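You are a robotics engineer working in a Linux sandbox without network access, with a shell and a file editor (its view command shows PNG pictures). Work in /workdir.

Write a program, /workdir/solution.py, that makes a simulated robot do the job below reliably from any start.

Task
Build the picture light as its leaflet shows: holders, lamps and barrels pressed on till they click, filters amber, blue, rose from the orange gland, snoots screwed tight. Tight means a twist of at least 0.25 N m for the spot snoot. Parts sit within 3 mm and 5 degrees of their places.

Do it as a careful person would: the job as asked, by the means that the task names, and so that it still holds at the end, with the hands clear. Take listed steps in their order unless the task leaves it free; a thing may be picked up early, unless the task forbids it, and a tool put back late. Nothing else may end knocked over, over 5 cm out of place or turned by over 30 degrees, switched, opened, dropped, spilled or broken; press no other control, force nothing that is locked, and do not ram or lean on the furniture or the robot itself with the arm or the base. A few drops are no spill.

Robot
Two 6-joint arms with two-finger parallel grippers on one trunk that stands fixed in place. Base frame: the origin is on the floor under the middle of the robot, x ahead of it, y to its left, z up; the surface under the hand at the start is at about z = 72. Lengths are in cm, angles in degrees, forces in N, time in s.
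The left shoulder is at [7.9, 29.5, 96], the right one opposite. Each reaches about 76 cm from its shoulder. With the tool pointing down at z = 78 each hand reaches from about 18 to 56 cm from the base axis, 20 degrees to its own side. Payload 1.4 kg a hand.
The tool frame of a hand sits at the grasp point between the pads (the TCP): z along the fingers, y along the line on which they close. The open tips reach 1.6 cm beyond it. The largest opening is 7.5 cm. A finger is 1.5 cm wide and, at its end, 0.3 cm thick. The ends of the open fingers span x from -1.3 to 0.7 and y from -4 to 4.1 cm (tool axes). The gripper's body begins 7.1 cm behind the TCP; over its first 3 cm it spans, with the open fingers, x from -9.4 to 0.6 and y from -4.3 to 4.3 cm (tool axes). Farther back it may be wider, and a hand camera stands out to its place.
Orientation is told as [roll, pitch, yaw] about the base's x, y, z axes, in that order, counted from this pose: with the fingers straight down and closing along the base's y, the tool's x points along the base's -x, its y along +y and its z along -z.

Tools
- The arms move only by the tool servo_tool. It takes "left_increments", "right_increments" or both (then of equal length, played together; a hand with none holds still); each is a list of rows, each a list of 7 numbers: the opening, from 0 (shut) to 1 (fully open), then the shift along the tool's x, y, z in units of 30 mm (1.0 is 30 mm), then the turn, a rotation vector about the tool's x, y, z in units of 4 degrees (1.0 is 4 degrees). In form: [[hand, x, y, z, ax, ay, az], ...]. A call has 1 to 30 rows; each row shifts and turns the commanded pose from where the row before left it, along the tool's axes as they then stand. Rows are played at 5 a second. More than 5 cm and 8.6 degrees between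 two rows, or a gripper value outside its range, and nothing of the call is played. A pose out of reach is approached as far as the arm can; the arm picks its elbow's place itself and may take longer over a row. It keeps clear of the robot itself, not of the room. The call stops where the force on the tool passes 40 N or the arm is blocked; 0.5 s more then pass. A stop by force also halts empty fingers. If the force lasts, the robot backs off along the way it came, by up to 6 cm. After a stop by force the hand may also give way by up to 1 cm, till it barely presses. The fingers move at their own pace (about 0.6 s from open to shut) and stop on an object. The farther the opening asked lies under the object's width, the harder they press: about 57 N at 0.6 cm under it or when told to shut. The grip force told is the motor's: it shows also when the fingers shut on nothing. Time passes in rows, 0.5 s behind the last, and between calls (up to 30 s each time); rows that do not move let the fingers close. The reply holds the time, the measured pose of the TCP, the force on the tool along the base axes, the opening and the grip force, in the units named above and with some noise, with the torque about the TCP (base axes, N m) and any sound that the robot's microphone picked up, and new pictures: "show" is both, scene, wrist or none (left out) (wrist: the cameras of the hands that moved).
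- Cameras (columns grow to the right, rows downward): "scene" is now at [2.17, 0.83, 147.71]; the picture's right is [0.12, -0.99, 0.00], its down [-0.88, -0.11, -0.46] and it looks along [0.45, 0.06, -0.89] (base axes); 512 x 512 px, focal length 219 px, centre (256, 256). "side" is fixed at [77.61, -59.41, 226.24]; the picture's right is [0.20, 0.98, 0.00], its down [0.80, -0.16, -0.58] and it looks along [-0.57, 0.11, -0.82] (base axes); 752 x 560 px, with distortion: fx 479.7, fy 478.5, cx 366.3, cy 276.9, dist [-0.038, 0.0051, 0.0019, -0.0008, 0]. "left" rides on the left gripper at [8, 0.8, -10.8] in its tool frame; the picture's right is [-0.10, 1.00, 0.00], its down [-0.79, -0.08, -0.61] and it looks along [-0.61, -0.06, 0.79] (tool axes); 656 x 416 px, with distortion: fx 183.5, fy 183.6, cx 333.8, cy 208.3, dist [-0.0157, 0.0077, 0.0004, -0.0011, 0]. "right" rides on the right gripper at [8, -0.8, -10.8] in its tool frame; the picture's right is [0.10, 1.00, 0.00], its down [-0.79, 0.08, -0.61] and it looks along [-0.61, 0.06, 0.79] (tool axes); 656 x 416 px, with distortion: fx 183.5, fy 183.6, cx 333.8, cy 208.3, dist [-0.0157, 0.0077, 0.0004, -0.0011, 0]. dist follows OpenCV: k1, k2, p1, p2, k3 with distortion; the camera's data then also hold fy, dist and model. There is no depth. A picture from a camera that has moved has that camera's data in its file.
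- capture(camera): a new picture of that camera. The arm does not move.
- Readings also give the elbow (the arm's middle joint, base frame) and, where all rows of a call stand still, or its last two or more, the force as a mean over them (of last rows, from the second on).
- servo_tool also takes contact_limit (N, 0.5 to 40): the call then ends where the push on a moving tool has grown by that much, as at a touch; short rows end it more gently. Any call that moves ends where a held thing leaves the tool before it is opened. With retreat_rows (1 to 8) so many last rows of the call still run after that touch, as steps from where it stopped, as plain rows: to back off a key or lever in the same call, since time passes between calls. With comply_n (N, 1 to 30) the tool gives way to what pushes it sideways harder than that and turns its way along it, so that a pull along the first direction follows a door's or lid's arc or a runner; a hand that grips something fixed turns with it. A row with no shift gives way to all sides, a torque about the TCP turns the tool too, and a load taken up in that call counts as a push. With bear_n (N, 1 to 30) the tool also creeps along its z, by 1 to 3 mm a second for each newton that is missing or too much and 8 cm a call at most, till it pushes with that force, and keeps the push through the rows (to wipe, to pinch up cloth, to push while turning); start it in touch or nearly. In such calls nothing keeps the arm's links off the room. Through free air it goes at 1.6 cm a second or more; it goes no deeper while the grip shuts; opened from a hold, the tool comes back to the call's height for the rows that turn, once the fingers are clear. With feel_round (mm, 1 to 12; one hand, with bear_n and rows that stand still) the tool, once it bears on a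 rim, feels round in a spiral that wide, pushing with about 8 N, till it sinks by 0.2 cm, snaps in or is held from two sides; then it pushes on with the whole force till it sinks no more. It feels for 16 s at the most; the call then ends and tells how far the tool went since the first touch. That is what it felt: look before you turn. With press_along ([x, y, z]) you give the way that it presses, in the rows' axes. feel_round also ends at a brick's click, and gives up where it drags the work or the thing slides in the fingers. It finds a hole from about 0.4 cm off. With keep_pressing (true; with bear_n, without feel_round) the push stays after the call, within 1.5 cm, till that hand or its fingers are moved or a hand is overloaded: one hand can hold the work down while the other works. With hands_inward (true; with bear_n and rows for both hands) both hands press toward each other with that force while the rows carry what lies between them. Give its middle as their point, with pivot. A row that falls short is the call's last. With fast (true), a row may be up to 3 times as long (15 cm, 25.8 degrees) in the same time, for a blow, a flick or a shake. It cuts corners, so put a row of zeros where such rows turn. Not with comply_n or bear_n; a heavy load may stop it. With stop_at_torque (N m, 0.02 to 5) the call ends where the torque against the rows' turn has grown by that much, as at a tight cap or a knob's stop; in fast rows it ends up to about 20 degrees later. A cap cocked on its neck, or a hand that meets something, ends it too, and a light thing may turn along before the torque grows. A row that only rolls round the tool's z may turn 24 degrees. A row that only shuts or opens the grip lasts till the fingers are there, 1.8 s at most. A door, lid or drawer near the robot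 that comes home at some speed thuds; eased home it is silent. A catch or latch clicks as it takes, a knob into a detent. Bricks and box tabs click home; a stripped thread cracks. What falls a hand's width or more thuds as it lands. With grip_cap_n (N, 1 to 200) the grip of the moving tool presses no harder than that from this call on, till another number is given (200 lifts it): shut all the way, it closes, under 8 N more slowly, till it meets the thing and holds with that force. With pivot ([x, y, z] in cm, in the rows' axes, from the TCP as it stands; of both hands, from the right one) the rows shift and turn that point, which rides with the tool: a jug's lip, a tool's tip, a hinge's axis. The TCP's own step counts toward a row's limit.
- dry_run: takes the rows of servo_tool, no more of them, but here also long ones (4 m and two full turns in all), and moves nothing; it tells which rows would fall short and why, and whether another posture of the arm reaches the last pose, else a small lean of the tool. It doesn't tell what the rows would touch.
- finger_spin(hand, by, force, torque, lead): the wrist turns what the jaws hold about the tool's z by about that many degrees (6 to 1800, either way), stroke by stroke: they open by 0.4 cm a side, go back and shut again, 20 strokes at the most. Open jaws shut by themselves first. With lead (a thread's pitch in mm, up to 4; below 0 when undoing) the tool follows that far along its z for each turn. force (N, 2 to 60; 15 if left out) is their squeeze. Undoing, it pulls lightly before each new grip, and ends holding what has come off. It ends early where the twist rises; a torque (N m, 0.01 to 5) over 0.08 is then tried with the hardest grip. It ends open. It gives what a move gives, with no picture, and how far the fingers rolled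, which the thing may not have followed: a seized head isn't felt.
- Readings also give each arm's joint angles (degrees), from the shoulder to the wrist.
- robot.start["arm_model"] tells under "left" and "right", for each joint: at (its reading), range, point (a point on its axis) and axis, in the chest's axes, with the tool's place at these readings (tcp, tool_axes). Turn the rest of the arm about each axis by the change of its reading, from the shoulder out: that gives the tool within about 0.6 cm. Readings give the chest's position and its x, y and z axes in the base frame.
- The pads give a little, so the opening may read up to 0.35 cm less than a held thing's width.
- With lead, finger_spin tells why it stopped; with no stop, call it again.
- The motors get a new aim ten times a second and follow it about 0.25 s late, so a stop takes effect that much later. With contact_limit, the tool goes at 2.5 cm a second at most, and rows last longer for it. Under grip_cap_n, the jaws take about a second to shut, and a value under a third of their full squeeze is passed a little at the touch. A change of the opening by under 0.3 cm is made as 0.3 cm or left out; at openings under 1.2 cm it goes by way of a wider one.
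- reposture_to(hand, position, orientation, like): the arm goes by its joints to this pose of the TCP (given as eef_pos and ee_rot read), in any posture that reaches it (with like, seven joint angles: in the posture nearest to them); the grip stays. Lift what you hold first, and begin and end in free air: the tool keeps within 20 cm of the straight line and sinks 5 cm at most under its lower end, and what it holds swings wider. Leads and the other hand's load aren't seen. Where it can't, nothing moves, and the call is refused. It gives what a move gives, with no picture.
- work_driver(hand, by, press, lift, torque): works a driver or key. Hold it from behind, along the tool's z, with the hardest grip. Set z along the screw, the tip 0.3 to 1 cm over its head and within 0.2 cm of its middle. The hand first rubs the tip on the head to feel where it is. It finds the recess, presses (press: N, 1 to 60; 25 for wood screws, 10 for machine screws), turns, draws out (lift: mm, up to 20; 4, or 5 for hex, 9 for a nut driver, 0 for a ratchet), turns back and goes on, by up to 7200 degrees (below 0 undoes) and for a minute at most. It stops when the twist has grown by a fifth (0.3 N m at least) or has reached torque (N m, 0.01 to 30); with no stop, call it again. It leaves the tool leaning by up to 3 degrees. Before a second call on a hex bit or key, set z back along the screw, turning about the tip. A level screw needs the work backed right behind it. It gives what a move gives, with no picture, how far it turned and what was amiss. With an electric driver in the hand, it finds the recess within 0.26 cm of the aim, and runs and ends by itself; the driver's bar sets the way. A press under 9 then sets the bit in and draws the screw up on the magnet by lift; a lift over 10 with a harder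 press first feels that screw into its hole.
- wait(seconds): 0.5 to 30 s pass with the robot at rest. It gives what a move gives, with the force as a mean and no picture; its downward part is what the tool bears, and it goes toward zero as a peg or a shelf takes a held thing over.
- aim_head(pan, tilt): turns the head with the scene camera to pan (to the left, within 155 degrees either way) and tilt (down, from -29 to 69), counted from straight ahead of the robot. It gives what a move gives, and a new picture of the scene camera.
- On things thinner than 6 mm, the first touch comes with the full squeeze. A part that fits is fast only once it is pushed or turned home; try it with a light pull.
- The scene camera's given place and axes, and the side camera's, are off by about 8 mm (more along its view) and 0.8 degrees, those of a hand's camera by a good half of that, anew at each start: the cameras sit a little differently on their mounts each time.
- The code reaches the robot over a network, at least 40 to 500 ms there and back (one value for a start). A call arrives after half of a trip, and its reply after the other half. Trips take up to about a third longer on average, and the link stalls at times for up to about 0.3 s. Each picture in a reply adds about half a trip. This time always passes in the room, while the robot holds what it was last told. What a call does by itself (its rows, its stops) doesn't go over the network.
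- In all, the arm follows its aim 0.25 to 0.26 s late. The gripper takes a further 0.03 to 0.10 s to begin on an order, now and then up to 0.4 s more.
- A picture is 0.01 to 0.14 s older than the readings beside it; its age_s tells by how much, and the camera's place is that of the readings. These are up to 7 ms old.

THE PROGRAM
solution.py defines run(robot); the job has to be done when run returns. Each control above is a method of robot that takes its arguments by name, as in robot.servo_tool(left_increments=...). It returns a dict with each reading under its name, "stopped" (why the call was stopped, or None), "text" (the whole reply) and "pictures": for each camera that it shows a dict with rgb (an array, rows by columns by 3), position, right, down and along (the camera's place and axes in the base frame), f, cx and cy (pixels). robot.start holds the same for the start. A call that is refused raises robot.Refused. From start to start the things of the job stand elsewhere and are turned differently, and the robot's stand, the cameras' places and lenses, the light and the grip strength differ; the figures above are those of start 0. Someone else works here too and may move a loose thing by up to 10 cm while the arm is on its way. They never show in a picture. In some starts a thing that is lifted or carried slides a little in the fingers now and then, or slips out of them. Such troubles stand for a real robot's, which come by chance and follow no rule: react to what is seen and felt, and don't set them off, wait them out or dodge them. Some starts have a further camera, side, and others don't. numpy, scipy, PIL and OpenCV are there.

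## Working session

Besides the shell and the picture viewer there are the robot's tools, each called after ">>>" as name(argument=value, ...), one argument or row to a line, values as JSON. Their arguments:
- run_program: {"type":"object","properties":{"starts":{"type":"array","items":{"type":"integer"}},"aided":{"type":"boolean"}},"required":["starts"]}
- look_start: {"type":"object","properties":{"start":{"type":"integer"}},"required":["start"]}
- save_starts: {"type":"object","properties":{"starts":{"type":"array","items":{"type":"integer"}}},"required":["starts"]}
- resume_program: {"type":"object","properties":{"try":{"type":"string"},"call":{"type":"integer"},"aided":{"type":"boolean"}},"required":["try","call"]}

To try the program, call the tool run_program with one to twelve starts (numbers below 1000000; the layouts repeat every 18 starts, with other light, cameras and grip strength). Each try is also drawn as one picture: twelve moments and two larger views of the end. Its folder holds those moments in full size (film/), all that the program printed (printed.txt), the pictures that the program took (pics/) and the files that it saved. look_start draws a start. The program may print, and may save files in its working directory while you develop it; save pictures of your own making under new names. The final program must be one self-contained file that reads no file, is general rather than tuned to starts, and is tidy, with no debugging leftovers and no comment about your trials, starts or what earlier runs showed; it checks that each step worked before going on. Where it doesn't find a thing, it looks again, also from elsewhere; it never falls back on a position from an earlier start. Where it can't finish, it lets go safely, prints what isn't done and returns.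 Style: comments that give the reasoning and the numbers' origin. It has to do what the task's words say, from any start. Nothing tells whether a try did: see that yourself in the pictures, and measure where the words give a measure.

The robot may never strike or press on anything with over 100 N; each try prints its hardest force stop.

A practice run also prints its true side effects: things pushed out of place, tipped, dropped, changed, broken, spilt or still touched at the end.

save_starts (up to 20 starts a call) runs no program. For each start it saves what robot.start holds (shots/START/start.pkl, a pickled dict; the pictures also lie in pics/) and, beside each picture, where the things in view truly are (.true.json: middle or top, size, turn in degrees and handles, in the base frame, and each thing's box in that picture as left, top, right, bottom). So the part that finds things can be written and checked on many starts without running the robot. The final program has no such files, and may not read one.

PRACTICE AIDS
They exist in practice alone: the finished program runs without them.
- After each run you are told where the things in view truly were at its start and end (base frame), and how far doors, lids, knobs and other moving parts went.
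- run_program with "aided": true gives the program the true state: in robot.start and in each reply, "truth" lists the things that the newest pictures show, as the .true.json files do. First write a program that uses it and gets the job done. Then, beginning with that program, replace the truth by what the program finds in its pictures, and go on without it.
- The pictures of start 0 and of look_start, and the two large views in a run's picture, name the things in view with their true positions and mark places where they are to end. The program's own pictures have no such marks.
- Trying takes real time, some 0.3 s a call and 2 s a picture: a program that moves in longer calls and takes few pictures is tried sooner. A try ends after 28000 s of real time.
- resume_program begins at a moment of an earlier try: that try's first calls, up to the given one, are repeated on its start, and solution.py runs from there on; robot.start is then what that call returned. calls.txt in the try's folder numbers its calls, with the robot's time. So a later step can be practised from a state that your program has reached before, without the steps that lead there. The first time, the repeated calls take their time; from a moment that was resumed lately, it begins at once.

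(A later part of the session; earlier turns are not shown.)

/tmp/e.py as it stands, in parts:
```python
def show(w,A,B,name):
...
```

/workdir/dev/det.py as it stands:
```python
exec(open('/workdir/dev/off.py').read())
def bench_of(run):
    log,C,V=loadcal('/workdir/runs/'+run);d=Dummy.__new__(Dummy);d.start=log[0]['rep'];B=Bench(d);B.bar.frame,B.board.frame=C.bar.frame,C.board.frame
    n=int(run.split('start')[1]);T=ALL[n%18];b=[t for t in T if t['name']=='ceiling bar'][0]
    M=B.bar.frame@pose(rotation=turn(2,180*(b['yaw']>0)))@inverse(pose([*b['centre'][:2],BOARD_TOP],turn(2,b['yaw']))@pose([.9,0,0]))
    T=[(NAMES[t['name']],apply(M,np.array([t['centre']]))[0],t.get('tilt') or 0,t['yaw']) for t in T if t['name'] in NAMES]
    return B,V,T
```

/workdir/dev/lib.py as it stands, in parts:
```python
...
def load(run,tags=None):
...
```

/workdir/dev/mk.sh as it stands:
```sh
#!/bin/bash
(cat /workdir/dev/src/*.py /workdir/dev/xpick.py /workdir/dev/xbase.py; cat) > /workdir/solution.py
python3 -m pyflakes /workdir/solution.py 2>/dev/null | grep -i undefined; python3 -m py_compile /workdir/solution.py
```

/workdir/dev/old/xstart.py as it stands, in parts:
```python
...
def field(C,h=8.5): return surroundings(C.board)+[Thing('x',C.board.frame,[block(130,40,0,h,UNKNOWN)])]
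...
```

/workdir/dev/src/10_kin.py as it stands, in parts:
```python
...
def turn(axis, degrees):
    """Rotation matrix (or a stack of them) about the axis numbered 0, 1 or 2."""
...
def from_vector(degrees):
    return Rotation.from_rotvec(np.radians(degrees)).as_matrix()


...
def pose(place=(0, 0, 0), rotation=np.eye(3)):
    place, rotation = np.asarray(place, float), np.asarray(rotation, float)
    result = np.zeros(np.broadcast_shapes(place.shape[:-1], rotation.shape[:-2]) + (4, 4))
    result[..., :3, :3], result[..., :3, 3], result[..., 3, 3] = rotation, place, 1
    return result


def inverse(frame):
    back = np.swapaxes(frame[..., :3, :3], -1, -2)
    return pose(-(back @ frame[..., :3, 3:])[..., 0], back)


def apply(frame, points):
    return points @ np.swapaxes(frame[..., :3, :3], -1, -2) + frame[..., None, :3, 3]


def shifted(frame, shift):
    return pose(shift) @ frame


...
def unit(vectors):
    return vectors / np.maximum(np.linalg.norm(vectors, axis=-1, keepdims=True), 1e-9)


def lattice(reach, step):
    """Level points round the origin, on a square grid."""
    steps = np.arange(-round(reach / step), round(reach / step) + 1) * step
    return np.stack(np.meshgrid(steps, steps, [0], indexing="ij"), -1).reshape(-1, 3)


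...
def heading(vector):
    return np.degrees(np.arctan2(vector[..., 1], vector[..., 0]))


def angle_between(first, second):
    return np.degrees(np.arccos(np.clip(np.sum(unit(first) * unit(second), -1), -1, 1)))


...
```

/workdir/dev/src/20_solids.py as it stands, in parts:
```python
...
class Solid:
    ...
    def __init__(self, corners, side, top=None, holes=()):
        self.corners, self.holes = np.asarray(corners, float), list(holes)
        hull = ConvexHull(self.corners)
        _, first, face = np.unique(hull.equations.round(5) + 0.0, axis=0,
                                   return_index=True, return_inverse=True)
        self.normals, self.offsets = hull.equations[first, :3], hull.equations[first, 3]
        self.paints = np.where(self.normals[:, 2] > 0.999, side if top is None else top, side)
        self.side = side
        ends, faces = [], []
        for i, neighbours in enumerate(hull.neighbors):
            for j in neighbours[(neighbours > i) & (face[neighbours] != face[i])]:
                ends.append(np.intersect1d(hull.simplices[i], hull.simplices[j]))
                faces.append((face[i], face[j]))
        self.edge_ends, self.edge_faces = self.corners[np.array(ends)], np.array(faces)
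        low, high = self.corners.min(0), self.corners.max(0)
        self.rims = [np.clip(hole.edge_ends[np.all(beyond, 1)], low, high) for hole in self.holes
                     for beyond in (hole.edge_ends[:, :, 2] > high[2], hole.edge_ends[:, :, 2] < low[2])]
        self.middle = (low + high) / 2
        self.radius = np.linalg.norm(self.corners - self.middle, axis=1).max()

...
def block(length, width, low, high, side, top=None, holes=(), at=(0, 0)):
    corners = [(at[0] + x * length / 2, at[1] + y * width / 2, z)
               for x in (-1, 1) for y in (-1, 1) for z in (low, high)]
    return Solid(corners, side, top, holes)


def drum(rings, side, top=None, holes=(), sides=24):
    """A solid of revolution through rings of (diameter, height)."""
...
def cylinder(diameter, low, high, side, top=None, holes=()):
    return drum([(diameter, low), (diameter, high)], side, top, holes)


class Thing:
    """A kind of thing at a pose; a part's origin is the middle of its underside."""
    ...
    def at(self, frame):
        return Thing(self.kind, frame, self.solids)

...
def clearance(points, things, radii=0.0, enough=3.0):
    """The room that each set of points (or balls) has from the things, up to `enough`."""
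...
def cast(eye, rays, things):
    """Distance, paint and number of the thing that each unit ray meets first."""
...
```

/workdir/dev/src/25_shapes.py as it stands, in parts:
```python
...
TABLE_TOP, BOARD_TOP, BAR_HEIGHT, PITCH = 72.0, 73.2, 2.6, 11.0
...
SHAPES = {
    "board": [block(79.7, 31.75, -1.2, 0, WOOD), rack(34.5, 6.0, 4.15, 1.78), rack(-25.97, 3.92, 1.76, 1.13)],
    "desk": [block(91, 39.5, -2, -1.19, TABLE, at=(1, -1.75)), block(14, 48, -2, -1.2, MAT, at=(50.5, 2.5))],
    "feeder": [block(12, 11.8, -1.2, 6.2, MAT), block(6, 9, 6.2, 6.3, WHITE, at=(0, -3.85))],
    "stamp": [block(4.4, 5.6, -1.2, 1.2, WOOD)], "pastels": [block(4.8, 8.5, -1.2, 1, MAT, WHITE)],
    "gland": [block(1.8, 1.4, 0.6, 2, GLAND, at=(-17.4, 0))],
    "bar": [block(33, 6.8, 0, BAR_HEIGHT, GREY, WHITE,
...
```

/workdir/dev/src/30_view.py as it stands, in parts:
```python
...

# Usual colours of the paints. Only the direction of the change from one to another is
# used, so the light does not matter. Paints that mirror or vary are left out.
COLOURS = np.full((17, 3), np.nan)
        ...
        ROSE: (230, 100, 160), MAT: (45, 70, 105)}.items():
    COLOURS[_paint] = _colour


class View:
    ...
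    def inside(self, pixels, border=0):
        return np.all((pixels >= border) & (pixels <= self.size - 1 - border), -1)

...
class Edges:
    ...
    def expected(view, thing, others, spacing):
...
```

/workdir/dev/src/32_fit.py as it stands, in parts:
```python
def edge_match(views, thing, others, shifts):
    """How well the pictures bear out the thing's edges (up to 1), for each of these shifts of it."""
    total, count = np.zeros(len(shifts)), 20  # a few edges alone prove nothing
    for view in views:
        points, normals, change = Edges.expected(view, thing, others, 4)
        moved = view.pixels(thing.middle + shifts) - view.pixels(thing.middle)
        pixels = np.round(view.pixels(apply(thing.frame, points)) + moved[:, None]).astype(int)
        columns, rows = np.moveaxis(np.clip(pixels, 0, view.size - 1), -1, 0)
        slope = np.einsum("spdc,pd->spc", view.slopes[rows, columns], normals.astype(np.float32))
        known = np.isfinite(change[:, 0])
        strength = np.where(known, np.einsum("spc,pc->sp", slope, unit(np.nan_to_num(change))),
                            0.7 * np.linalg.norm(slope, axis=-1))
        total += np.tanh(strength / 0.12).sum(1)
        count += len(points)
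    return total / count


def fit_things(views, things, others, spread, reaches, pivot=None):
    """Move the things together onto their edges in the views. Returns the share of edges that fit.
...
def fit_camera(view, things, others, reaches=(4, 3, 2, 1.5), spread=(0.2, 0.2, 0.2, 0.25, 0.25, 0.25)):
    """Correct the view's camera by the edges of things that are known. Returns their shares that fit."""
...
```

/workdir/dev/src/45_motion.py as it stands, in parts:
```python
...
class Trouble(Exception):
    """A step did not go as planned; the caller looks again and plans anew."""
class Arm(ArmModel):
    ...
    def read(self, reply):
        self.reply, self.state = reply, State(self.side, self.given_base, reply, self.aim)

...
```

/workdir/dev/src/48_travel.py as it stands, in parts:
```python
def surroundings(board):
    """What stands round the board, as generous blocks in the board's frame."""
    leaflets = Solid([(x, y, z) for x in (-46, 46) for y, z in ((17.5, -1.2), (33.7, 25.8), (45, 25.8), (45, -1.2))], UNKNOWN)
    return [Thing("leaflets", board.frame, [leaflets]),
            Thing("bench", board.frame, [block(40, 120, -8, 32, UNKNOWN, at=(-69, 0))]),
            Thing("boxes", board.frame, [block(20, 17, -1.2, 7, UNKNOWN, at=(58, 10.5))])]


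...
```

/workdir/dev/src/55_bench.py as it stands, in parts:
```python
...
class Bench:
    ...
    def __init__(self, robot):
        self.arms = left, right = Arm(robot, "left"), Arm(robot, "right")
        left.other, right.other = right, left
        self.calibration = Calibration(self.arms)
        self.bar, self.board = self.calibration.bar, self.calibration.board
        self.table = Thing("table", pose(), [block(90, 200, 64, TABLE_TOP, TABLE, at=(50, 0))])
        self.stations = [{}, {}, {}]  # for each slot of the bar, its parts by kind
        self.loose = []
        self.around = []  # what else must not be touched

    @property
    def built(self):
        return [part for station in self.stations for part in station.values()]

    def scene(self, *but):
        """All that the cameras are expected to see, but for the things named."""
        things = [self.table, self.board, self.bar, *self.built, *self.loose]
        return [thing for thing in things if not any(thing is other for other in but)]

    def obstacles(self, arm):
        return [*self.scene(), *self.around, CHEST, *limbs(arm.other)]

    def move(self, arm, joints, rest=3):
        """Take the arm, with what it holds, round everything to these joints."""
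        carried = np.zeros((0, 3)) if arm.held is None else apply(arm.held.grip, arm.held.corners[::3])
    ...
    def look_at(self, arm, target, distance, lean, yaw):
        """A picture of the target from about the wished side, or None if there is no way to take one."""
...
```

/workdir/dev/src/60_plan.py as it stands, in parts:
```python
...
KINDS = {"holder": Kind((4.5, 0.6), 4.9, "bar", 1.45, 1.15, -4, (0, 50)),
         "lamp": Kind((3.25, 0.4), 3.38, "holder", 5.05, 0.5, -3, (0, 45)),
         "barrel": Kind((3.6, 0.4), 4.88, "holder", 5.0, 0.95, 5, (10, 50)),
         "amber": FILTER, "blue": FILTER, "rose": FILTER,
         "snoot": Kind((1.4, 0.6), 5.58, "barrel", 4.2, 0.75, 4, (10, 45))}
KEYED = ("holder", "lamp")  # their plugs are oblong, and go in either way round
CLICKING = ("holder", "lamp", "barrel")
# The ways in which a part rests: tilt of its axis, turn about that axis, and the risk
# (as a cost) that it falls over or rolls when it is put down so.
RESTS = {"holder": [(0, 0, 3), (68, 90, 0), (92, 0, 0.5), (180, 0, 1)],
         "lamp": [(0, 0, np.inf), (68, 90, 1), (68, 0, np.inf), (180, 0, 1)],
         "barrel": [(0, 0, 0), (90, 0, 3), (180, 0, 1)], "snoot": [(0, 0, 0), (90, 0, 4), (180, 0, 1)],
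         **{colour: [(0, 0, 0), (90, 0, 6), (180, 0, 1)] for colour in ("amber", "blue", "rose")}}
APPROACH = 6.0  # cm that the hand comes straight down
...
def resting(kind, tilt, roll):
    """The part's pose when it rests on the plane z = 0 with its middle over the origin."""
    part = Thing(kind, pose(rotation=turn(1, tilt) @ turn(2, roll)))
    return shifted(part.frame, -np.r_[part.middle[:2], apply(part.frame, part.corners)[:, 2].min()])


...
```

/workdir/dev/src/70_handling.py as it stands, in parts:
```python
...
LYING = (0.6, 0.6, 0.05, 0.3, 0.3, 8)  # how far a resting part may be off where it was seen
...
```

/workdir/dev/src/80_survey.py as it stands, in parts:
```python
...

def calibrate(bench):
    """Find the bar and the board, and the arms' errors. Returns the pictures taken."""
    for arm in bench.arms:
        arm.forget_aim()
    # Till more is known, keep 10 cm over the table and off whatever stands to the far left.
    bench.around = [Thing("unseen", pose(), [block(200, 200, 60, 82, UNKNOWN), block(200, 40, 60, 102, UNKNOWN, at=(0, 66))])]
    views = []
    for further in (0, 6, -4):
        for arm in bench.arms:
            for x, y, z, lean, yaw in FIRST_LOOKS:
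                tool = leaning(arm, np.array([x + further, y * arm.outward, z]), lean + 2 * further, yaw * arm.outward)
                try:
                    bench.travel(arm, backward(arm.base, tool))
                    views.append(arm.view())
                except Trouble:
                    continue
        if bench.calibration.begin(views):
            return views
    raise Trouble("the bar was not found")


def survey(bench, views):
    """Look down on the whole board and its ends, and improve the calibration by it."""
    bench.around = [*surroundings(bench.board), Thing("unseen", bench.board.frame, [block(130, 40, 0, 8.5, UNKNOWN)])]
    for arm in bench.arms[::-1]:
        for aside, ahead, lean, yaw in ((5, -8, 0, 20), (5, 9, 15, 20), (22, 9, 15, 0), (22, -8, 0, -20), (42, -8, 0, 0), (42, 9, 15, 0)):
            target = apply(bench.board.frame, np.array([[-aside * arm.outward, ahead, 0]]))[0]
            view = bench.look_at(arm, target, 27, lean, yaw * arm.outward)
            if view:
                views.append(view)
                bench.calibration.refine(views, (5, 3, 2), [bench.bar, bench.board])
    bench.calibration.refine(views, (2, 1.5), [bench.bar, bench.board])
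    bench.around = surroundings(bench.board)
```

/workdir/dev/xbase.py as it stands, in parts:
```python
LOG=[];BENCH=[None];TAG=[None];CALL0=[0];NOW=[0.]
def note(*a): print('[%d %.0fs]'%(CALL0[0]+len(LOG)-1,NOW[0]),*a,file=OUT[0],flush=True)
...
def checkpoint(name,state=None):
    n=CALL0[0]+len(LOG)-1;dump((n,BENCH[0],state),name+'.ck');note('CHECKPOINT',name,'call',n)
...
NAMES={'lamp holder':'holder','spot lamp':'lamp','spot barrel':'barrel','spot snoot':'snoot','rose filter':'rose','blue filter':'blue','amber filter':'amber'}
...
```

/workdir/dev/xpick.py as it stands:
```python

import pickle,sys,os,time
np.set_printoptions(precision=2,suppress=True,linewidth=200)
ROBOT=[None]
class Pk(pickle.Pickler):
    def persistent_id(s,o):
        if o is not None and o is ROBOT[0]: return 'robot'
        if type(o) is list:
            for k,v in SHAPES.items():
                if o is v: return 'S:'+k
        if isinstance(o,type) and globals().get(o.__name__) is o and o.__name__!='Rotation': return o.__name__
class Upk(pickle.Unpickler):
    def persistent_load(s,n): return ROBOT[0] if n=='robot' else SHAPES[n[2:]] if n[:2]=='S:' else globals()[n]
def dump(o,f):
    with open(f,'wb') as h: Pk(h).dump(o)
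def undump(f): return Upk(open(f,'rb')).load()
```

View /workdir/dev/m.png

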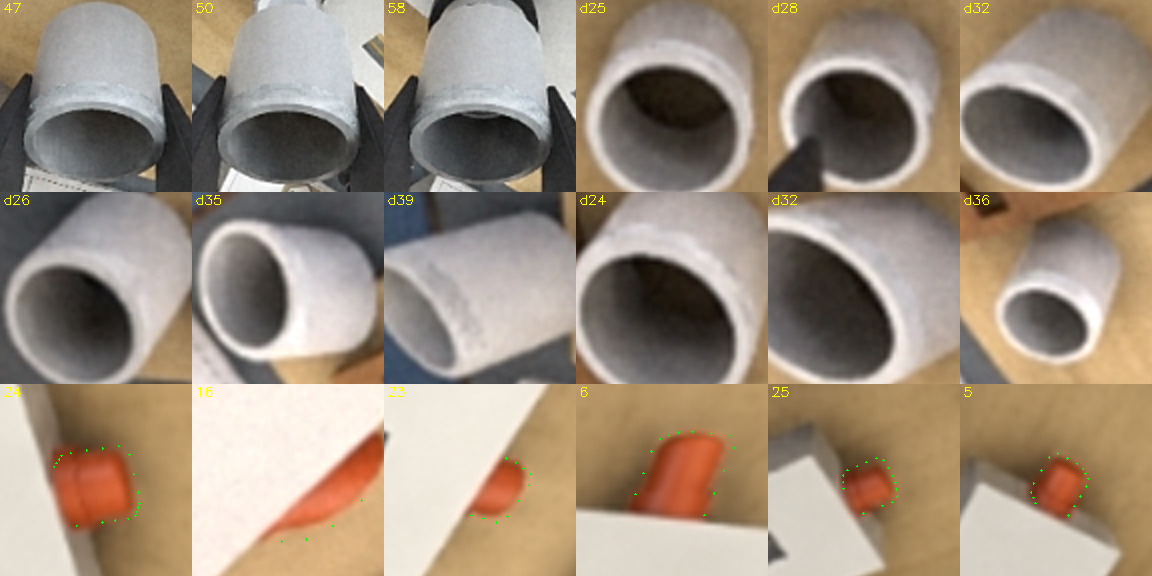

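```bash
cd /workdir; python3 - <<'E'
p='dev/src/25_shapes.py';s=open(p).read()
s=s.replace('''"gland": [block(1.8, 1.4, 0.6, 2, GLAND, at=(-17.4, 0))],''','''"gland": [block(1.6, 1.3, 0.65, 1.95, GLAND, at=(-17.3, 0))],''')
s+='''# From afar the lamp's bright rim is too thin to tell from its face.
FAR_SHAPES = {**SHAPES, "lamp": [SHAPES["lamp"][0], SHAPES["lamp"][4],
                                 drum([(2.2, 1), (3.15, 2.2), (3.45, 3.2), (3.45, 3.5)], METAL, WHITE)]}
''';open(p,'w').write(s)
p='dev/src/32_fit.py';s=open(p).read()
s=s.replace('''        total += np.tanh(strength / 0.12).sum(1)
        count += len(points)
''','''        weights = np.where(known, 1, 0.4)  # a mirror's outline may or may not show
        total += np.tanh(strength / 0.12) @ weights
        count += weights.sum()
''');open(p,'w').write(s)
p='dev/src/48_travel.py';s=open(p).read()
s=s.replace('''Thing("boxes", board.frame, [block(20, 17, -1.2, 7, UNKNOWN, at=(58, 10.5))])]''','''Thing("twine", board.frame, [block(16, 14, -1.2, 16, UNKNOWN, at=(58, 31))])]''');open(p,'w').write(s)
p='dev/src/55_bench.py';s=open(p).read()
s=s.replace('''        self.around = []  # what else must not be touched
''','''        self.neighbours = []  # other people's things, between which a part may have fallen
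        self.around = []  # what else must not be touched
''').replace("*self.built, *self.loose]","*self.built, *self.loose, *self.neighbours]");open(p,'w').write(s)
E
cat > dev/src/82_find.py <<'E'

# ---------------------------------------------------------------------------
# Finding the parts, however they lie
# ---------------------------------------------------------------------------

# Where, within some 3 cm, the things next to the board's right end stand in its frame.
NEIGHBOURS = {"feeder": (59, 13, 0), "stamp": (54.5, -2.5, 0), "pastels": (54.5, -13.5, 0)}
# A true part's edges match by 0.7 to 0.9, a wrong guess's by up to 0.55.
SURE, LIKELY = 0.68, 0.5


def floor_under(bench, points):
    """The height of the table, the board or a rack at these places."""
    eye = np.array([40, 0, 5000.0])
    rays = unit(points.reshape(-1, 3) - eye)
    return (eye[2] + cast(eye, rays, [bench.table, bench.board])[0] * rays[:, 2]).reshape(points.shape[:-1])


def best_views(views, point, count):
    """The views that show this point best: near, and clear of the picture's border and the hand."""
    def shows(view):
        corners = point + 3 * np.array([X, -X, Y, -Y, Z])
        return (view.inside(view.pixels(corners), 4).all()
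                and np.isinf(cast(view.eye, unit(corners - view.eye), [view.hand])[0]).mean() > 0.7)

    return list(islice(filter(shows, sorted(views, key=lambda view: np.linalg.norm(view.eye - point))), count))


def best_guesses(views, guesses, others, shifts):
    """Each guessed thing at the shift that suits it best, with its score; the best first."""
    scored = []
    for guess in guesses:
        scores = edge_match(views, guess, others, shifts)
        scored.append((scores.max(), guess.at(shifted(guess.frame, shifts[scores.argmax()]))))
    return sorted(scored, key=lambda pair: -pair[0])


def find_neighbours(bench, views):
    for kind, place in NEIGHBOURS.items():
        guesses = [Thing(kind, bench.board.frame @ pose(place, turn(2, yaw))) for yaw in range(-9, 10, 3)]
        near, others = best_views(views, guesses[0].middle, 4), [Thing("desk", bench.board.frame), *bench.scene()]
        score, thing = best_guesses(near, guesses, others, lattice(4, 0.2))[0]
        note("neighbour", kind, round(score, 2), (inverse(bench.board.frame) @ thing.frame)[:2, 3])
        bench.neighbours.append(thing if score > 0.3 else guesses[3])


def find_gland(bench, views):
    """The slots' numbers, counted from the orange gland."""
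    scores = []
    for yaw in (0, 180):
        gland = Thing("gland", bench.bar.frame @ pose(rotation=turn(2, yaw)))
        scores.append(edge_match(best_views(views, gland.middle, 8), gland, bench.scene(), lattice(0.3, 0.1)).max())
    note("gland", np.round(scores, 2))
    if max(scores) < min(scores) + 0.2:
        raise Trouble("the orange gland does not show")
    return [0, 1, 2] if scores[0] > scores[1] else [2, 1, 0]


def novelty(view, things):
    """For every other pixel: 1 where something hides the floor, 0 where not, nan where none is expected."""
    tones = view.tones[::2, ::2]
    pixels = 2.0 * np.stack(np.meshgrid(*map(np.arange, tones.shape[1::-1])), -1).reshape(-1, 2)
    paints = cast(view.eye, view.rays(pixels), [*things, view.hand])[1].reshape(tones.shape[:2])
    result = np.full(paints.shape, np.nan, np.float32)
    for paint, likes in {WOOD: [WOOD], RACK: [RACK], TABLE: [TABLE, MAT], MAT: [TABLE, MAT]}.items():
        usual = [np.median(tones[paints == like], 0) for like in likes if np.sum(paints == like) > 100]
        if usual:
            change = tones[paints == paint] - np.array(usual)[:, None]
            light = change.mean(-1)
            # Shadows may halve the light, but they keep the hue.
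            hue = np.linalg.norm(change - light[..., None], axis=-1)
            result[paints == paint] = np.clip(np.max([hue / 0.1, light / 0.2, -light / 0.35], 0).min(0) - 1, 0, 1)
    return result


def candidates(bench, views):
    """Places where the floor is hidden from all sides by something unknown, the clearest first."""
    local = np.stack(np.meshgrid(np.arange(-47, 57, 0.5), np.arange(-24, 25, 0.5), [0], indexing="ij"), -1)[:, :, 0]
    ground = apply(bench.board.frame, local)
    ground[..., 2] = floor_under(bench, ground)
    points = np.concatenate([ground + height * Z for height in (0.8, 1.8, 3, 4.2)])
    votes, weights = np.zeros((2, *points.shape[:2]))
    things = [Thing("desk", bench.board.frame), *bench.scene(bench.table)]
    for view in views:
        pixels = view.pixels(points)
        values = cv2.remap(novelty(view, things), (pixels / 2).astype(np.float32), None, cv2.INTER_LINEAR)
        weight = (view.inside(pixels, 2) & np.isfinite(values)) * (30 / np.linalg.norm(points - view.eye, axis=-1))**2
        votes, weights = votes + weight * np.nan_to_num(values), weights + weight
    shares = np.max([cv2.GaussianBlur(layer, (0, 0), 1.8) for layer in np.split(votes / (weights + 0.2), 4)], 0)
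    # A part is a blob of a few cm, where the table's edge is a line and clutter a field.
    shares -= 0.7 * np.maximum(*(cv2.morphologyEx(shares, cv2.MORPH_OPEN, np.ones(size)) for size in ((25, 1), (1, 25))))
    shares *= clearance((ground + 1.5 * Z)[..., None, :], bench.scene(bench.table, bench.board)) > 1
    places = []
    while shares.max() > 0.17:
        cell = np.unravel_index(shares.argmax(), shares.shape)
        places.append(ground[cell])
        shares = shares * (np.linalg.norm(ground - ground[cell], axis=-1) > 3.5)
    return places


def attitudes(kind, upright):
    """The poses in which a part may lie over the origin: standing, or else toppled or half off the board."""
    rests = [(tilt, roll) for tilt, roll, _ in RESTS[kind]] + [(20, 0)] * (kind not in KEYED)
    poses = []
    for tilt, roll in rests[:1] if upright else rests[1:]:
        step = 360 if tilt % 180 == 0 and kind != "holder" else 45 if tilt == 20 else 15
        for direction in np.arange(0, 180 if tilt % 180 == 0 else 360, step):
            poses.append(pose(rotation=turn(2, direction)) @ resting(kind, tilt, roll))
    return poses


def settle(bench, views, part, others):
    """Fit the part freely; if it then nearly rests flat on the floor, take it to do so."""
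    fit_things(views, [part], others, (0.5, 0.5, 0.3, 6, 6, 8), (4, 3, 2, 1.5))
    axis, middle = part.frame[:3, 2], part.middle
    misses = [tilt - angle_between(axis, Z) for tilt, _, _ in RESTS[part.kind]]
    miss = min(misses, key=abs)
    rested = pose(middle, from_vector(miss * unit(np.cross(Z, axis)))) @ pose(-middle) @ part.frame
    corners = apply(rested, part.corners)
    floors = floor_under(bench, corners[corners[:, 2] < corners[:, 2].min() + 0.3])
    drop = corners[:, 2].min() - np.percentile(floors, 70)
    if abs(miss) < (7 if part.kind in CLICKING else 12) and abs(drop) < 0.45:
        part.frame = shifted(rested, -drop * Z)
        fit_things(views, [part], others, LYING, (2, 1.5))
    return edge_match(views, part, others, np.zeros((1, 3)))[0]


def identify(bench, views, place, kinds, upright):
    """The part that fits best near this place, and how well."""
    views, others = best_views(views, place + 2 * Z, 6), [Thing("desk", bench.board.frame), *bench.scene()]
    shifts = lattice(1.6 if upright else 2.7, 0.225)
    floors = np.unique(floor_under(bench, place + shifts).round(1))
    shifts = np.concatenate([shifts + (floor - place[2]) * Z for floor in floors])
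    guesses = [Thing(kind, shifted(attitude, place), FAR_SHAPES[kind]) for kind in kinds for attitude in attitudes(kind, upright)]
    parts = [part for score, part in best_guesses(views[:3], guesses, others, shifts)[:2 if upright else 5] if score > 0.3]
    fits = [(settle(bench, views, part, others), part) for part in parts if len(views) > 1]
    return max(fits, key=lambda fit: fit[0], default=(0, None))


def find_parts(bench, views):
    """Add to the loose parts those missing that these views show. Returns places worth a closer look."""
    doubtful = []
    for upright in (True, False):
        fits = []
        for place in candidates(bench, views)[:len(bench.missing) + 8] if bench.missing else []:
            fits.append(identify(bench, views, place, sorted(set(bench.missing)), upright))
            note("candidate", upright, place, round(fits[-1][0], 2), fits[-1][1] and fits[-1][1].kind)
        for score, part in sorted(fits, key=lambda fit: -fit[0]):
            if score < LIKELY or part.kind not in bench.missing or clearance(part.middle[None], bench.scene(bench.board)) < 0.8:
                continue
            if score > SURE:
                bench.loose.append(Thing(part.kind, part.frame))
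                bench.loose[-1].score = score
            elif not upright:
                doubtful.append(part.middle)
    return doubtful
E
python3 - <<'E'
p='/workdir/dev/src/55_bench.py';s=open(p).read()
s=s.replace('''    def scene(self''','''    @property
    def missing(self):
        """The kinds of the parts whose places are not known, one entry for each part."""
        known = [part.kind for part in (*self.built, *self.loose, *(arm.held for arm in self.arms if arm.held))]
        return [kind for kind in KINDS for _ in range((1 if kind in FILTERS else 3) - known.count(kind))]

    def scene(self''');open(p,'w').write(s)
p='/workdir/dev/src/60_plan.py';s=open(p).read()
s=s.replace('''CLICKING = ("holder", "lamp", "barrel")
''','''CLICKING = ("holder", "lamp", "barrel")
FILTERS = ("amber", "blue", "rose")  # in their order from the gland
''').replace('''for colour in ("amber", "blue", "rose")}}''','''for colour in FILTERS}}''');open(p,'w').write(s)
E
cat > dev/t30.py <<'E'
exec(open('/workdir/dev/det.py').read())
if '-v' in sys.argv: note=print;sys.argv.remove('-v')
for r in sys.argv[1:]:
    B,V,T=bench_of(r);t0=time.time();o=[]
    g=find_gland(B,V);find_neighbours(B,V);D=find_parts(B,V)
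    for p in B.loose:
        k,c,t,y=min(T,key=lambda t:np.linalg.norm(t[1]-p.middle));e=np.linalg.norm(c-p.middle);dt=angle_between(p.frame[:3,2],Z)-t
        if k!=p.kind or e>.35 or abs(dt)>2 or p.score<.72 or t>5: o.append('%s%s t%d %.2f e%.1f dt%.0f'%('' if k==p.kind else 'WRONG ',p.kind,t,p.score,e,dt))
    M=[(k,t) for k,c,t,y in T if min(np.linalg.norm(c-p.middle) for p in B.loose)>1]
    print(r,g[0],'%.0fs'%(time.time()-t0),' | '.join(o),'MISSED',M,'doubt',[round(min(np.linalg.norm(c-d) for k,c,t,y in T),1) for d in D],flush=True)
    pickle.dump([[(p.kind,p.frame) for p in L] for L in(B.loose,B.neighbours)],open('/workdir/runs/'+r+'/found.pkl','wb'))
E
export OMP_NUM_THREADS=1 OPENBLAS_NUM_THREADS=1; (python3 dev/t30.py 011_start{27,28,29,30} > /tmp/o1 2>&1 & python3 dev/t30.py 011_start{31,32,33,34,35} >/tmp/o2 2>&1; wait; cat /tmp/o1 /tmp/o2)
```

```text
011_start27 0 90s barrel t0 0.70 e0.1 dt0 | snoot t0 0.70 e0.0 dt0 | lamp t0 0.69 e0.0 dt2 | barrel t0 0.70 e0.0 dt0 | rose t0 0.69 e0.5 dt19 | snoot t0 0.69 e0.6 dt170 MISSED [('holder', 180), ('lamp', 0), ('barrel', 0)] doubt [np.float64(0.1), np.float64(0.1), np.float64(0.1)]
011_start28 0 106s lamp t0 0.71 e0.4 dt0 | rose t0 0.69 e0.1 dt0 | holder t68 0.86 e0.3 dt-0 | barrel t20 0.86 e0.4 dt2 | snoot t0 0.80 e1.5 dt179 | holder t68 0.69 e0.4 dt-0 MISSED [('snoot', 0), ('lamp', 97), ('snoot', 0), ('lamp', 0)] doubt [np.float64(0.3)]
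011_start29 0 91s barrel t0 0.69 e0.1 dt0 | snoot t0 0.77 e0.8 dt173 | holder t68 0.73 e0.3 dt-0 | snoot t0 0.70 e0.8 dt170 MISSED [('lamp', 0), ('barrel', 0), ('snoot', 0), ('lamp', 0), ('lamp', 0)] doubt [np.float64(0.1), np.float64(0.2), np.float64(0.9)]
011_start30 0 90s snoot t20 0.78 e0.4 dt-8 | lamp t0 0.72 e0.3 dt0 MISSED [('lamp', 0), ('barrel', 0), ('snoot', 0), ('holder', 180), ('lamp', 0)] doubt [np.float64(0.1), np.float64(0.5), np.float64(0.4)]
011_start31 0 101s lamp t0 0.70 e0.1 dt2 | barrel t0 0.70 e0.1 dt0 | snoot t0 0.75 e1.4 dt165 | holder t68 0.73 e0.1 dt0 MISSED [('lamp', 0), ('barrel', 0), ('snoot', 0), ('lamp', 0), ('snoot', 0), ('snoot', 0)] doubt [np.float64(0.1), np.float64(0.6), np.float64(0.4)]
011_start32 0 76s snoot t24 0.77 e0.4 dt-10 | rose t0 0.71 e0.1 dt0 | snoot t0 0.69 e0.2 dt0 | holder t69 0.76 e0.2 dt-1 | lamp t68 0.70 e0.2 dt-0 MISSED [('lamp', 0), ('barrel', 0), ('barrel', 0), ('lamp', 0)] doubt [np.float64(0.1), np.float64(0.2), np.float64(0.1)]
011_start33 0 75s lamp t0 0.71 e0.3 dt0 | snoot t0 0.71 e0.2 dt0 | barrel t0 0.68 e0.2 dt0 | rose t0 0.78 e0.7 dt16 | snoot t0 0.69 e0.4 dt84 MISSED [('barrel', 0), ('holder', 92), ('barrel', 0), ('snoot', 0)] doubt [np.float64(0.2), np.float64(0.1), np.float64(0.8), np.float64(0.2), np.float64(0.8)]
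011_start34 0 101s snoot t24 0.74 e0.5 dt-10 | holder t68 0.83 e0.3 dt-0 | snoot t0 0.71 e0.8 dt167 MISSED [('rose', 0), ('barrel', 0), ('barrel', 0), ('lamp', 0)] doubt [np.float64(0.1), np.float64(0.1), np.float64(1.9), np.float64(0.6)]
011_start35 0 92s barrel t24 0.82 e0.3 dt-1 | holder t92 0.83 e0.1 dt-0 | holder t92 0.73 e0.1 dt0 MISSED [('lamp', 0), ('barrel', 0), ('snoot', 0), ('lamp', 0), ('lamp', 0), ('snoot', 0)] doubt [np.float64(0.1), np.float64(0.0), np.float64(0.8)]
```

```bash
cd /workdir; python3 - <<'E'
p='dev/src/25_shapes.py';s=open(p).read()
s=s[:s.index("# From afar")]+'''# From afar the lamp's bright rim is too thin to tell from its face, and inside the tubes it is too dark to see the floor.
FAR_SHAPES = {
    **SHAPES,
    "lamp": [SHAPES["lamp"][0], SHAPES["lamp"][4], drum([(2.2, 1), (3.15, 2.2), (3.45, 3.2), (3.45, 3.5)], METAL, WHITE)],
    "barrel": [cylinder(5, 0, 4.95, WHITE, holes=[cylinder(4.25, -1, 2.4, HOLE), cylinder(4.25, 2.5, 6, HOLE)])],
    "snoot": [drum([(5.73, 0), (5.73, 2), (4.7, 2.4)], BLACK), cylinder(4.7, 2.4, 3.6, BLACK)]}
''';open(p,'w').write(s)
p='dev/src/30_view.py';s=open(p).read()
s=s.replace("    COLOURS[_paint] = _colour\n","    COLOURS[_paint] = np.log(np.add(_colour, 15))\n").replace("# Usual colours of the paints.","# Usual colours of the paints, as tones.");open(p,'w').write(s)
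p='dev/src/82_find.py';s=open(p).read()
s=s.replace("        part.frame = shifted(rested, -drop * Z)\n","        part.frame = shifted(rested, -drop * Z);part.flat=1\n");open(p,'w').write(s)
E
cat > dev/t31.py <<'E'
exec(open('/workdir/dev/det.py').read())
R=[]
for r in sys.argv[2:]:
    B,V,T=bench_of(r);find_neighbours(B,V);t0=time.time()
    for i,p in enumerate(candidates(B,V)[:26]):
        k,c,t,y=min(T,key=lambda t:np.linalg.norm((t[1]-p)[:2]));d=np.linalg.norm((c-p)[:2])
        s,q=identify(B,V,p,KINDS,True)
        R.append((r,i,k,t,d,s,q and q.kind,q and hasattr(q,'flat'),q and np.linalg.norm(q.middle-c)))
    seen=[x for x in R if x[0]==r]
    print(r,round(time.time()-t0),'nocand',[(k,t) for k,c,t,y in T if not any(x[2]==k and x[3]==t and x[4]<2.7 for x in seen)],flush=True)
pickle.dump(R,open(sys.argv[1],'wb'))
E
cat > /tmp/s.py <<'E'
import pickle,numpy as np
R=pickle.load(open('/tmp/r1','rb'))+pickle.load(open('/tmp/r2','rb'))
for k in('holder','lamp','barrel','snoot','amber','blue','rose'):
    good=[x for x in R if x[6]==k and x[2]==k and x[3]<5 and x[8]<.7];bad=[x for x in R if x[6]==k and x not in good]
    print(k,len(good),'true low',[(round(float(x[5]),2),int(x[7])) for x in sorted(good,key=lambda x:x[5])[:6]],'med %.2f'%np.median([x[5] for x in good]),'notflat',sum(not x[7] for x in good),'| false',[(round(float(x[5]),2),int(x[7]),x[2][:2],x[3],round(float(x[8]),1)) for x in sorted(bad,key=lambda x:-x[5])[:4]])
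print('upright missed',[(x[0][-2:],x[1],x[2],round(float(x[4]),1),round(float(x[5]),2),x[6]) for x in R if x[3]<5 and x[4]<2 and not(x[6]==x[2] and x[8]<.7)])
E
export OMP_NUM_THREADS=1 OPENBLAS_NUM_THREADS=1; (python3 dev/t31.py /tmp/r1 011_start{27,28,29,30} > /tmp/o1 2>&1 & python3 dev/t31.py /tmp/r2 011_start{31,32,33,34,35} >/tmp/o2 2>&1; wait; cat /tmp/o1 /tmp/o2); python3 /tmp/s.py
```

```text
011_start27 11 nocand []
011_start28 11 nocand []
011_start29 12 nocand []
011_start30 11 nocand []
011_start31 13 nocand [('holder', 68)]
011_start32 12 nocand [('lamp', 68)]
011_start33 12 nocand [('holder', 92)]
011_start34 11 nocand []
011_start35 11 nocand []
holder 18 true low [(0.81, 1), (0.81, 1), (0.81, 1), (0.84, 1), (0.86, 1), (0.87, 1)] med 0.88 notflat 0 | false []
lamp 24 true low [(0.44, 1), (0.52, 1), (0.52, 1), (0.58, 1), (0.59, 1), (0.6, 1)] med 0.68 notflat 3 | false [(0.34, 1, 'sn', 0, 2.7), (0.27, 0, 'ho', 68, 1.8), (0.25, 0, 'ho', 69, 2.7), (0.21, 1, 'ho', 68, 1.5)]
barrel 25 true low [(0.62, 1), (0.73, 1), (0.75, 1), (0.76, 1), (0.77, 1), (0.77, 1)] med 0.80 notflat 0 | false [(0.86, 0, 'ba', 20, 0.4), (0.84, 0, 'ba', 24, 0.3)]
snoot 37 true low [(0.68, 1), (0.74, 1), (0.74, 1), (0.79, 1), (0.8, 1), (0.8, 1)] med 0.87 notflat 0 | false [(0.84, 0, 'sn', 24, 0.4), (0.84, 0, 'sn', 20, 0.5), (0.84, 0, 'sn', 24, 0.4), (0.82, 0, 'sn', 20, 0.5)]
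amber 9 true low [(0.72, 1), (0.73, 1), (0.75, 1), (0.75, 1), (0.75, 1), (0.76, 1)] med 0.75 notflat 0 | false [(0.15, 1, 'sn', 0, 1.7)]
blue 9 true low [(0.79, 1), (0.79, 1), (0.81, 1), (0.84, 1), (0.84, 1), (0.85, 1)] med 0.84 notflat 0 | false []
rose 9 true low [(0.5, 1), (0.64, 1), (0.66, 0), (0.7, 1), (0.71, 1), (0.73, 1)] med 0.71 notflat 1 | false [(0.48, 0, 'ba', 20, 2.4), (0.41, 1, 'ho', 0, 18.9), (0.37, 1, 'ho', 68, 15.0), (0.34, 1, 'ho', 0, 15.7)]
upright missed []
```

```bash
cd /workdir; python3 - <<'E'
p='dev/src/82_find.py';s=open(p).read()
s=s.replace('''# A true part's edges match by 0.7 to 0.9, a wrong guess's by up to 0.55.
SURE, LIKELY = 0.68, 0.5
''','''FOUND = 0.55  # a true part's edges match by 0.6 to 0.9, a wrong guess's by less than 0.5
''')
s=s[:s.index("def settle")]+'''def settle(bench, views, part, others):
    """Fit the part freely, or lying flat on the floor if that suits as well. Returns its score."""
    fit_things(views, [part], others, (0.5, 0.5, 0.3, 6, 6, 8), (4, 3, 2, 1.5))
    axis, middle = part.frame[:3, 2], part.middle
    miss = min((tilt - angle_between(axis, Z) for tilt, _, _ in RESTS[part.kind]), key=abs)
    flat = part.at(pose(middle, from_vector(miss * unit(np.cross(Z, axis)))) @ pose(-middle) @ part.frame)
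    corners = apply(flat.frame, flat.corners)
    floors = floor_under(bench, corners[corners[:, 2] < corners[:, 2].min() + 0.3])
    flat.frame = shifted(flat.frame, (np.percentile(floors, 70) - corners[:, 2].min()) * Z)
    fit_things(views, [flat], others, LYING, (3, 2, 1.5))
    scores = [edge_match(views, guess, others, np.zeros((1, 3)))[0] for guess in (part, flat)]
    if scores[1] > scores[0] - 0.04 and np.linalg.norm(flat.middle - middle) < 0.6:
        part.frame = flat.frame
    return max(scores)


def identify(bench, views, place, kinds, toppled):
    """The part that fits best near this place, and how well."""
    views, others = best_views(views, place + 2 * Z, 6), [Thing("desk", bench.board.frame), *bench.scene()]
    shifts = lattice(2.7 if toppled else 1.6, 0.225)
    floors = np.unique(floor_under(bench, place + shifts).round(1))
    shifts = np.concatenate([shifts + (floor - place[2]) * Z for floor in floors])
    guesses = [Thing(kind, shifted(attitude, place), FAR_SHAPES[kind]) for kind in set(kinds) for attitude in attitudes(kind, toppled)]
    parts = [part for score, part in best_guesses(views[:3], guesses, others, shifts)[:5 if toppled else 2] if score > 0.3]
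    fits = [(settle(bench, views, part, others), part) for part in parts if len(views) > 1]
    return max((fit for fit in fits if clearance(fit[1].middle[None], bench.scene(bench.board)) > 0.8),
               key=lambda fit: fit[0], default=(0, None))


def views_of(bench, place, distance):
    """Pictures of the place from three sides, by the nearer free hand."""
    arm = min(bench.arms, key=lambda arm: np.linalg.norm(place - arm.base[:3, 3]) + 100 * bool(arm.held))
    out = heading(place - arm.base[:3, 3])
    views = list(filter(None, (bench.look_at(arm, place, distance, lean, out + yaw) for lean, yaw in ((0, -70), (25, 0), (0, 70)))))
    for view in views:
        fit_camera(view, [bench.bar, bench.board], bench.scene())
    return views


def find_parts(bench, views):
    """Add to the loose parts those of the missing ones that these views lead to."""
    for place in candidates(bench, views)[:len(bench.missing) + 8]:
        score, part = identify(bench, views, place, bench.missing, False)
        note("standing?", place, round(score, 2), part and (part.kind, angle_between(part.frame[:3, 2], Z).round()))
        if score > FOUND and angle_between(part.frame[:3, 2], Z) < 2:
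            bench.loose.append(Thing(part.kind, part.frame))
    # What does not plainly stand upright is looked at from close by.
    places = candidates(bench, views)[:len(bench.missing) + 6] if bench.missing else []
    guesses = sorted((identify(bench, views, place, bench.missing, True) for place in places), key=lambda fit: -fit[0])
    for score, guess in guesses:
        if score > 0.35 and bench.missing and clearance(guess.middle[None], bench.loose) > 0.8:
            place = np.r_[guess.middle[:2], floor_under(bench, guess.middle)]
            close, part = identify(bench, views_of(bench, guess.middle, 19) + views, place, bench.missing, True)
            note("lying?", place, round(score, 2), guess.kind, round(close, 2), part and (part.kind, angle_between(part.frame[:3, 2], Z).round()))
            if close > FOUND:
                bench.loose.append(Thing(part.kind, part.frame))
'''
s=s.replace('''def attitudes(kind, upright):
    """The poses in which a part may lie over the origin: standing, or else toppled or half off the board."""''','''def attitudes(kind, toppled):
    """The poses in which a part may lie over the origin: standing, or also toppled or half off the board."""''').replace("rests[:1] if upright else rests[1:]","rests if toppled else rests[:1]")
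open(p,'w').write(s)
p='dev/src/80_survey.py';s=open(p).read()
s=s.replace('''        for aside, ahead, lean, yaw in ((5, -8, 0, 20), (5, 9, 15, 20), (22, 9, 15, 0), (22, -8, 0, -20), (42, -8, 0, 0), (42, 9, 15, 0)):
''','''        for aside, ahead, lean, yaw in OVERVIEW[:6 if arm.side == "left" else 8]:
''').replace('''

def calibrate''','''
# Places on the board (to the hand's side, ahead) with lean and yaw; the last two are for the boxes to the right.
OVERVIEW = [(5, -7, 0, 20), (5, 12, 15, 20), (22, 12, 15, 0), (22, -7, 0, -20), (40, -7, 0, 0), (40, 14, 15, 0),
            (52, 12, 10, -20), (52, -6, 0, -30)]


def calibrate''');open(p,'w').write(s)
E
cat >> dev/xdo.py <<'E'
def truth_all(B):
    T={}
    for e in LOG:
        for t in e['rep'].get('truth',[]): T[(t['name'],tuple(np.round(np.array(t['centre'])/1.5)))]=t
    T=list(T.values());b=[t for t in T if t['name']=='ceiling bar'][-1]
    M=B.bar.frame@pose(rotation=turn(2,180*(b['yaw']>0)))@inverse(pose([*b['centre'][:2],BOARD_TOP],turn(2,b['yaw']))@pose([.9,0,0]))
    return [(NAMES[t['name']],apply(M,np.array([t['centre']]))[0],t.get('tilt') or 0,t['yaw']) for t in T if t['name'] in NAMES]
def compare(B):
    T=truth_all(B);o=[]
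    for p in B.loose:
        k,c,t,y=min(T,key=lambda t:np.linalg.norm(t[1]-p.middle));e=np.linalg.norm(c-p.middle);dt=angle_between(p.frame[:3,2],Z)-t
        if k!=p.kind or e>.4 or abs(dt)>2 or t>5: o.append('%s%s t%d e%.1f dt%.0f'%('' if k==p.kind else 'WRONG ',p.kind,t,e,dt))
    note('RESULT',' | '.join(o),'MISSING',B.missing)
E
(cat dev/xdo.py; cat <<'E'
def main(robot,B,S):
    TAG[0]='cal';V=calibrate(B);TAG[0]='survey';survey(B,V);TAG[0]='close';pickle.dump(B.calibration.numbers,open('cal.pkl','wb'))
    order=find_gland(B,V);find_neighbours(B,V);find_parts(B,V);compare(B);checkpoint('found',order)
E
) | dev/mk.sh
```

```text
(no output)
```

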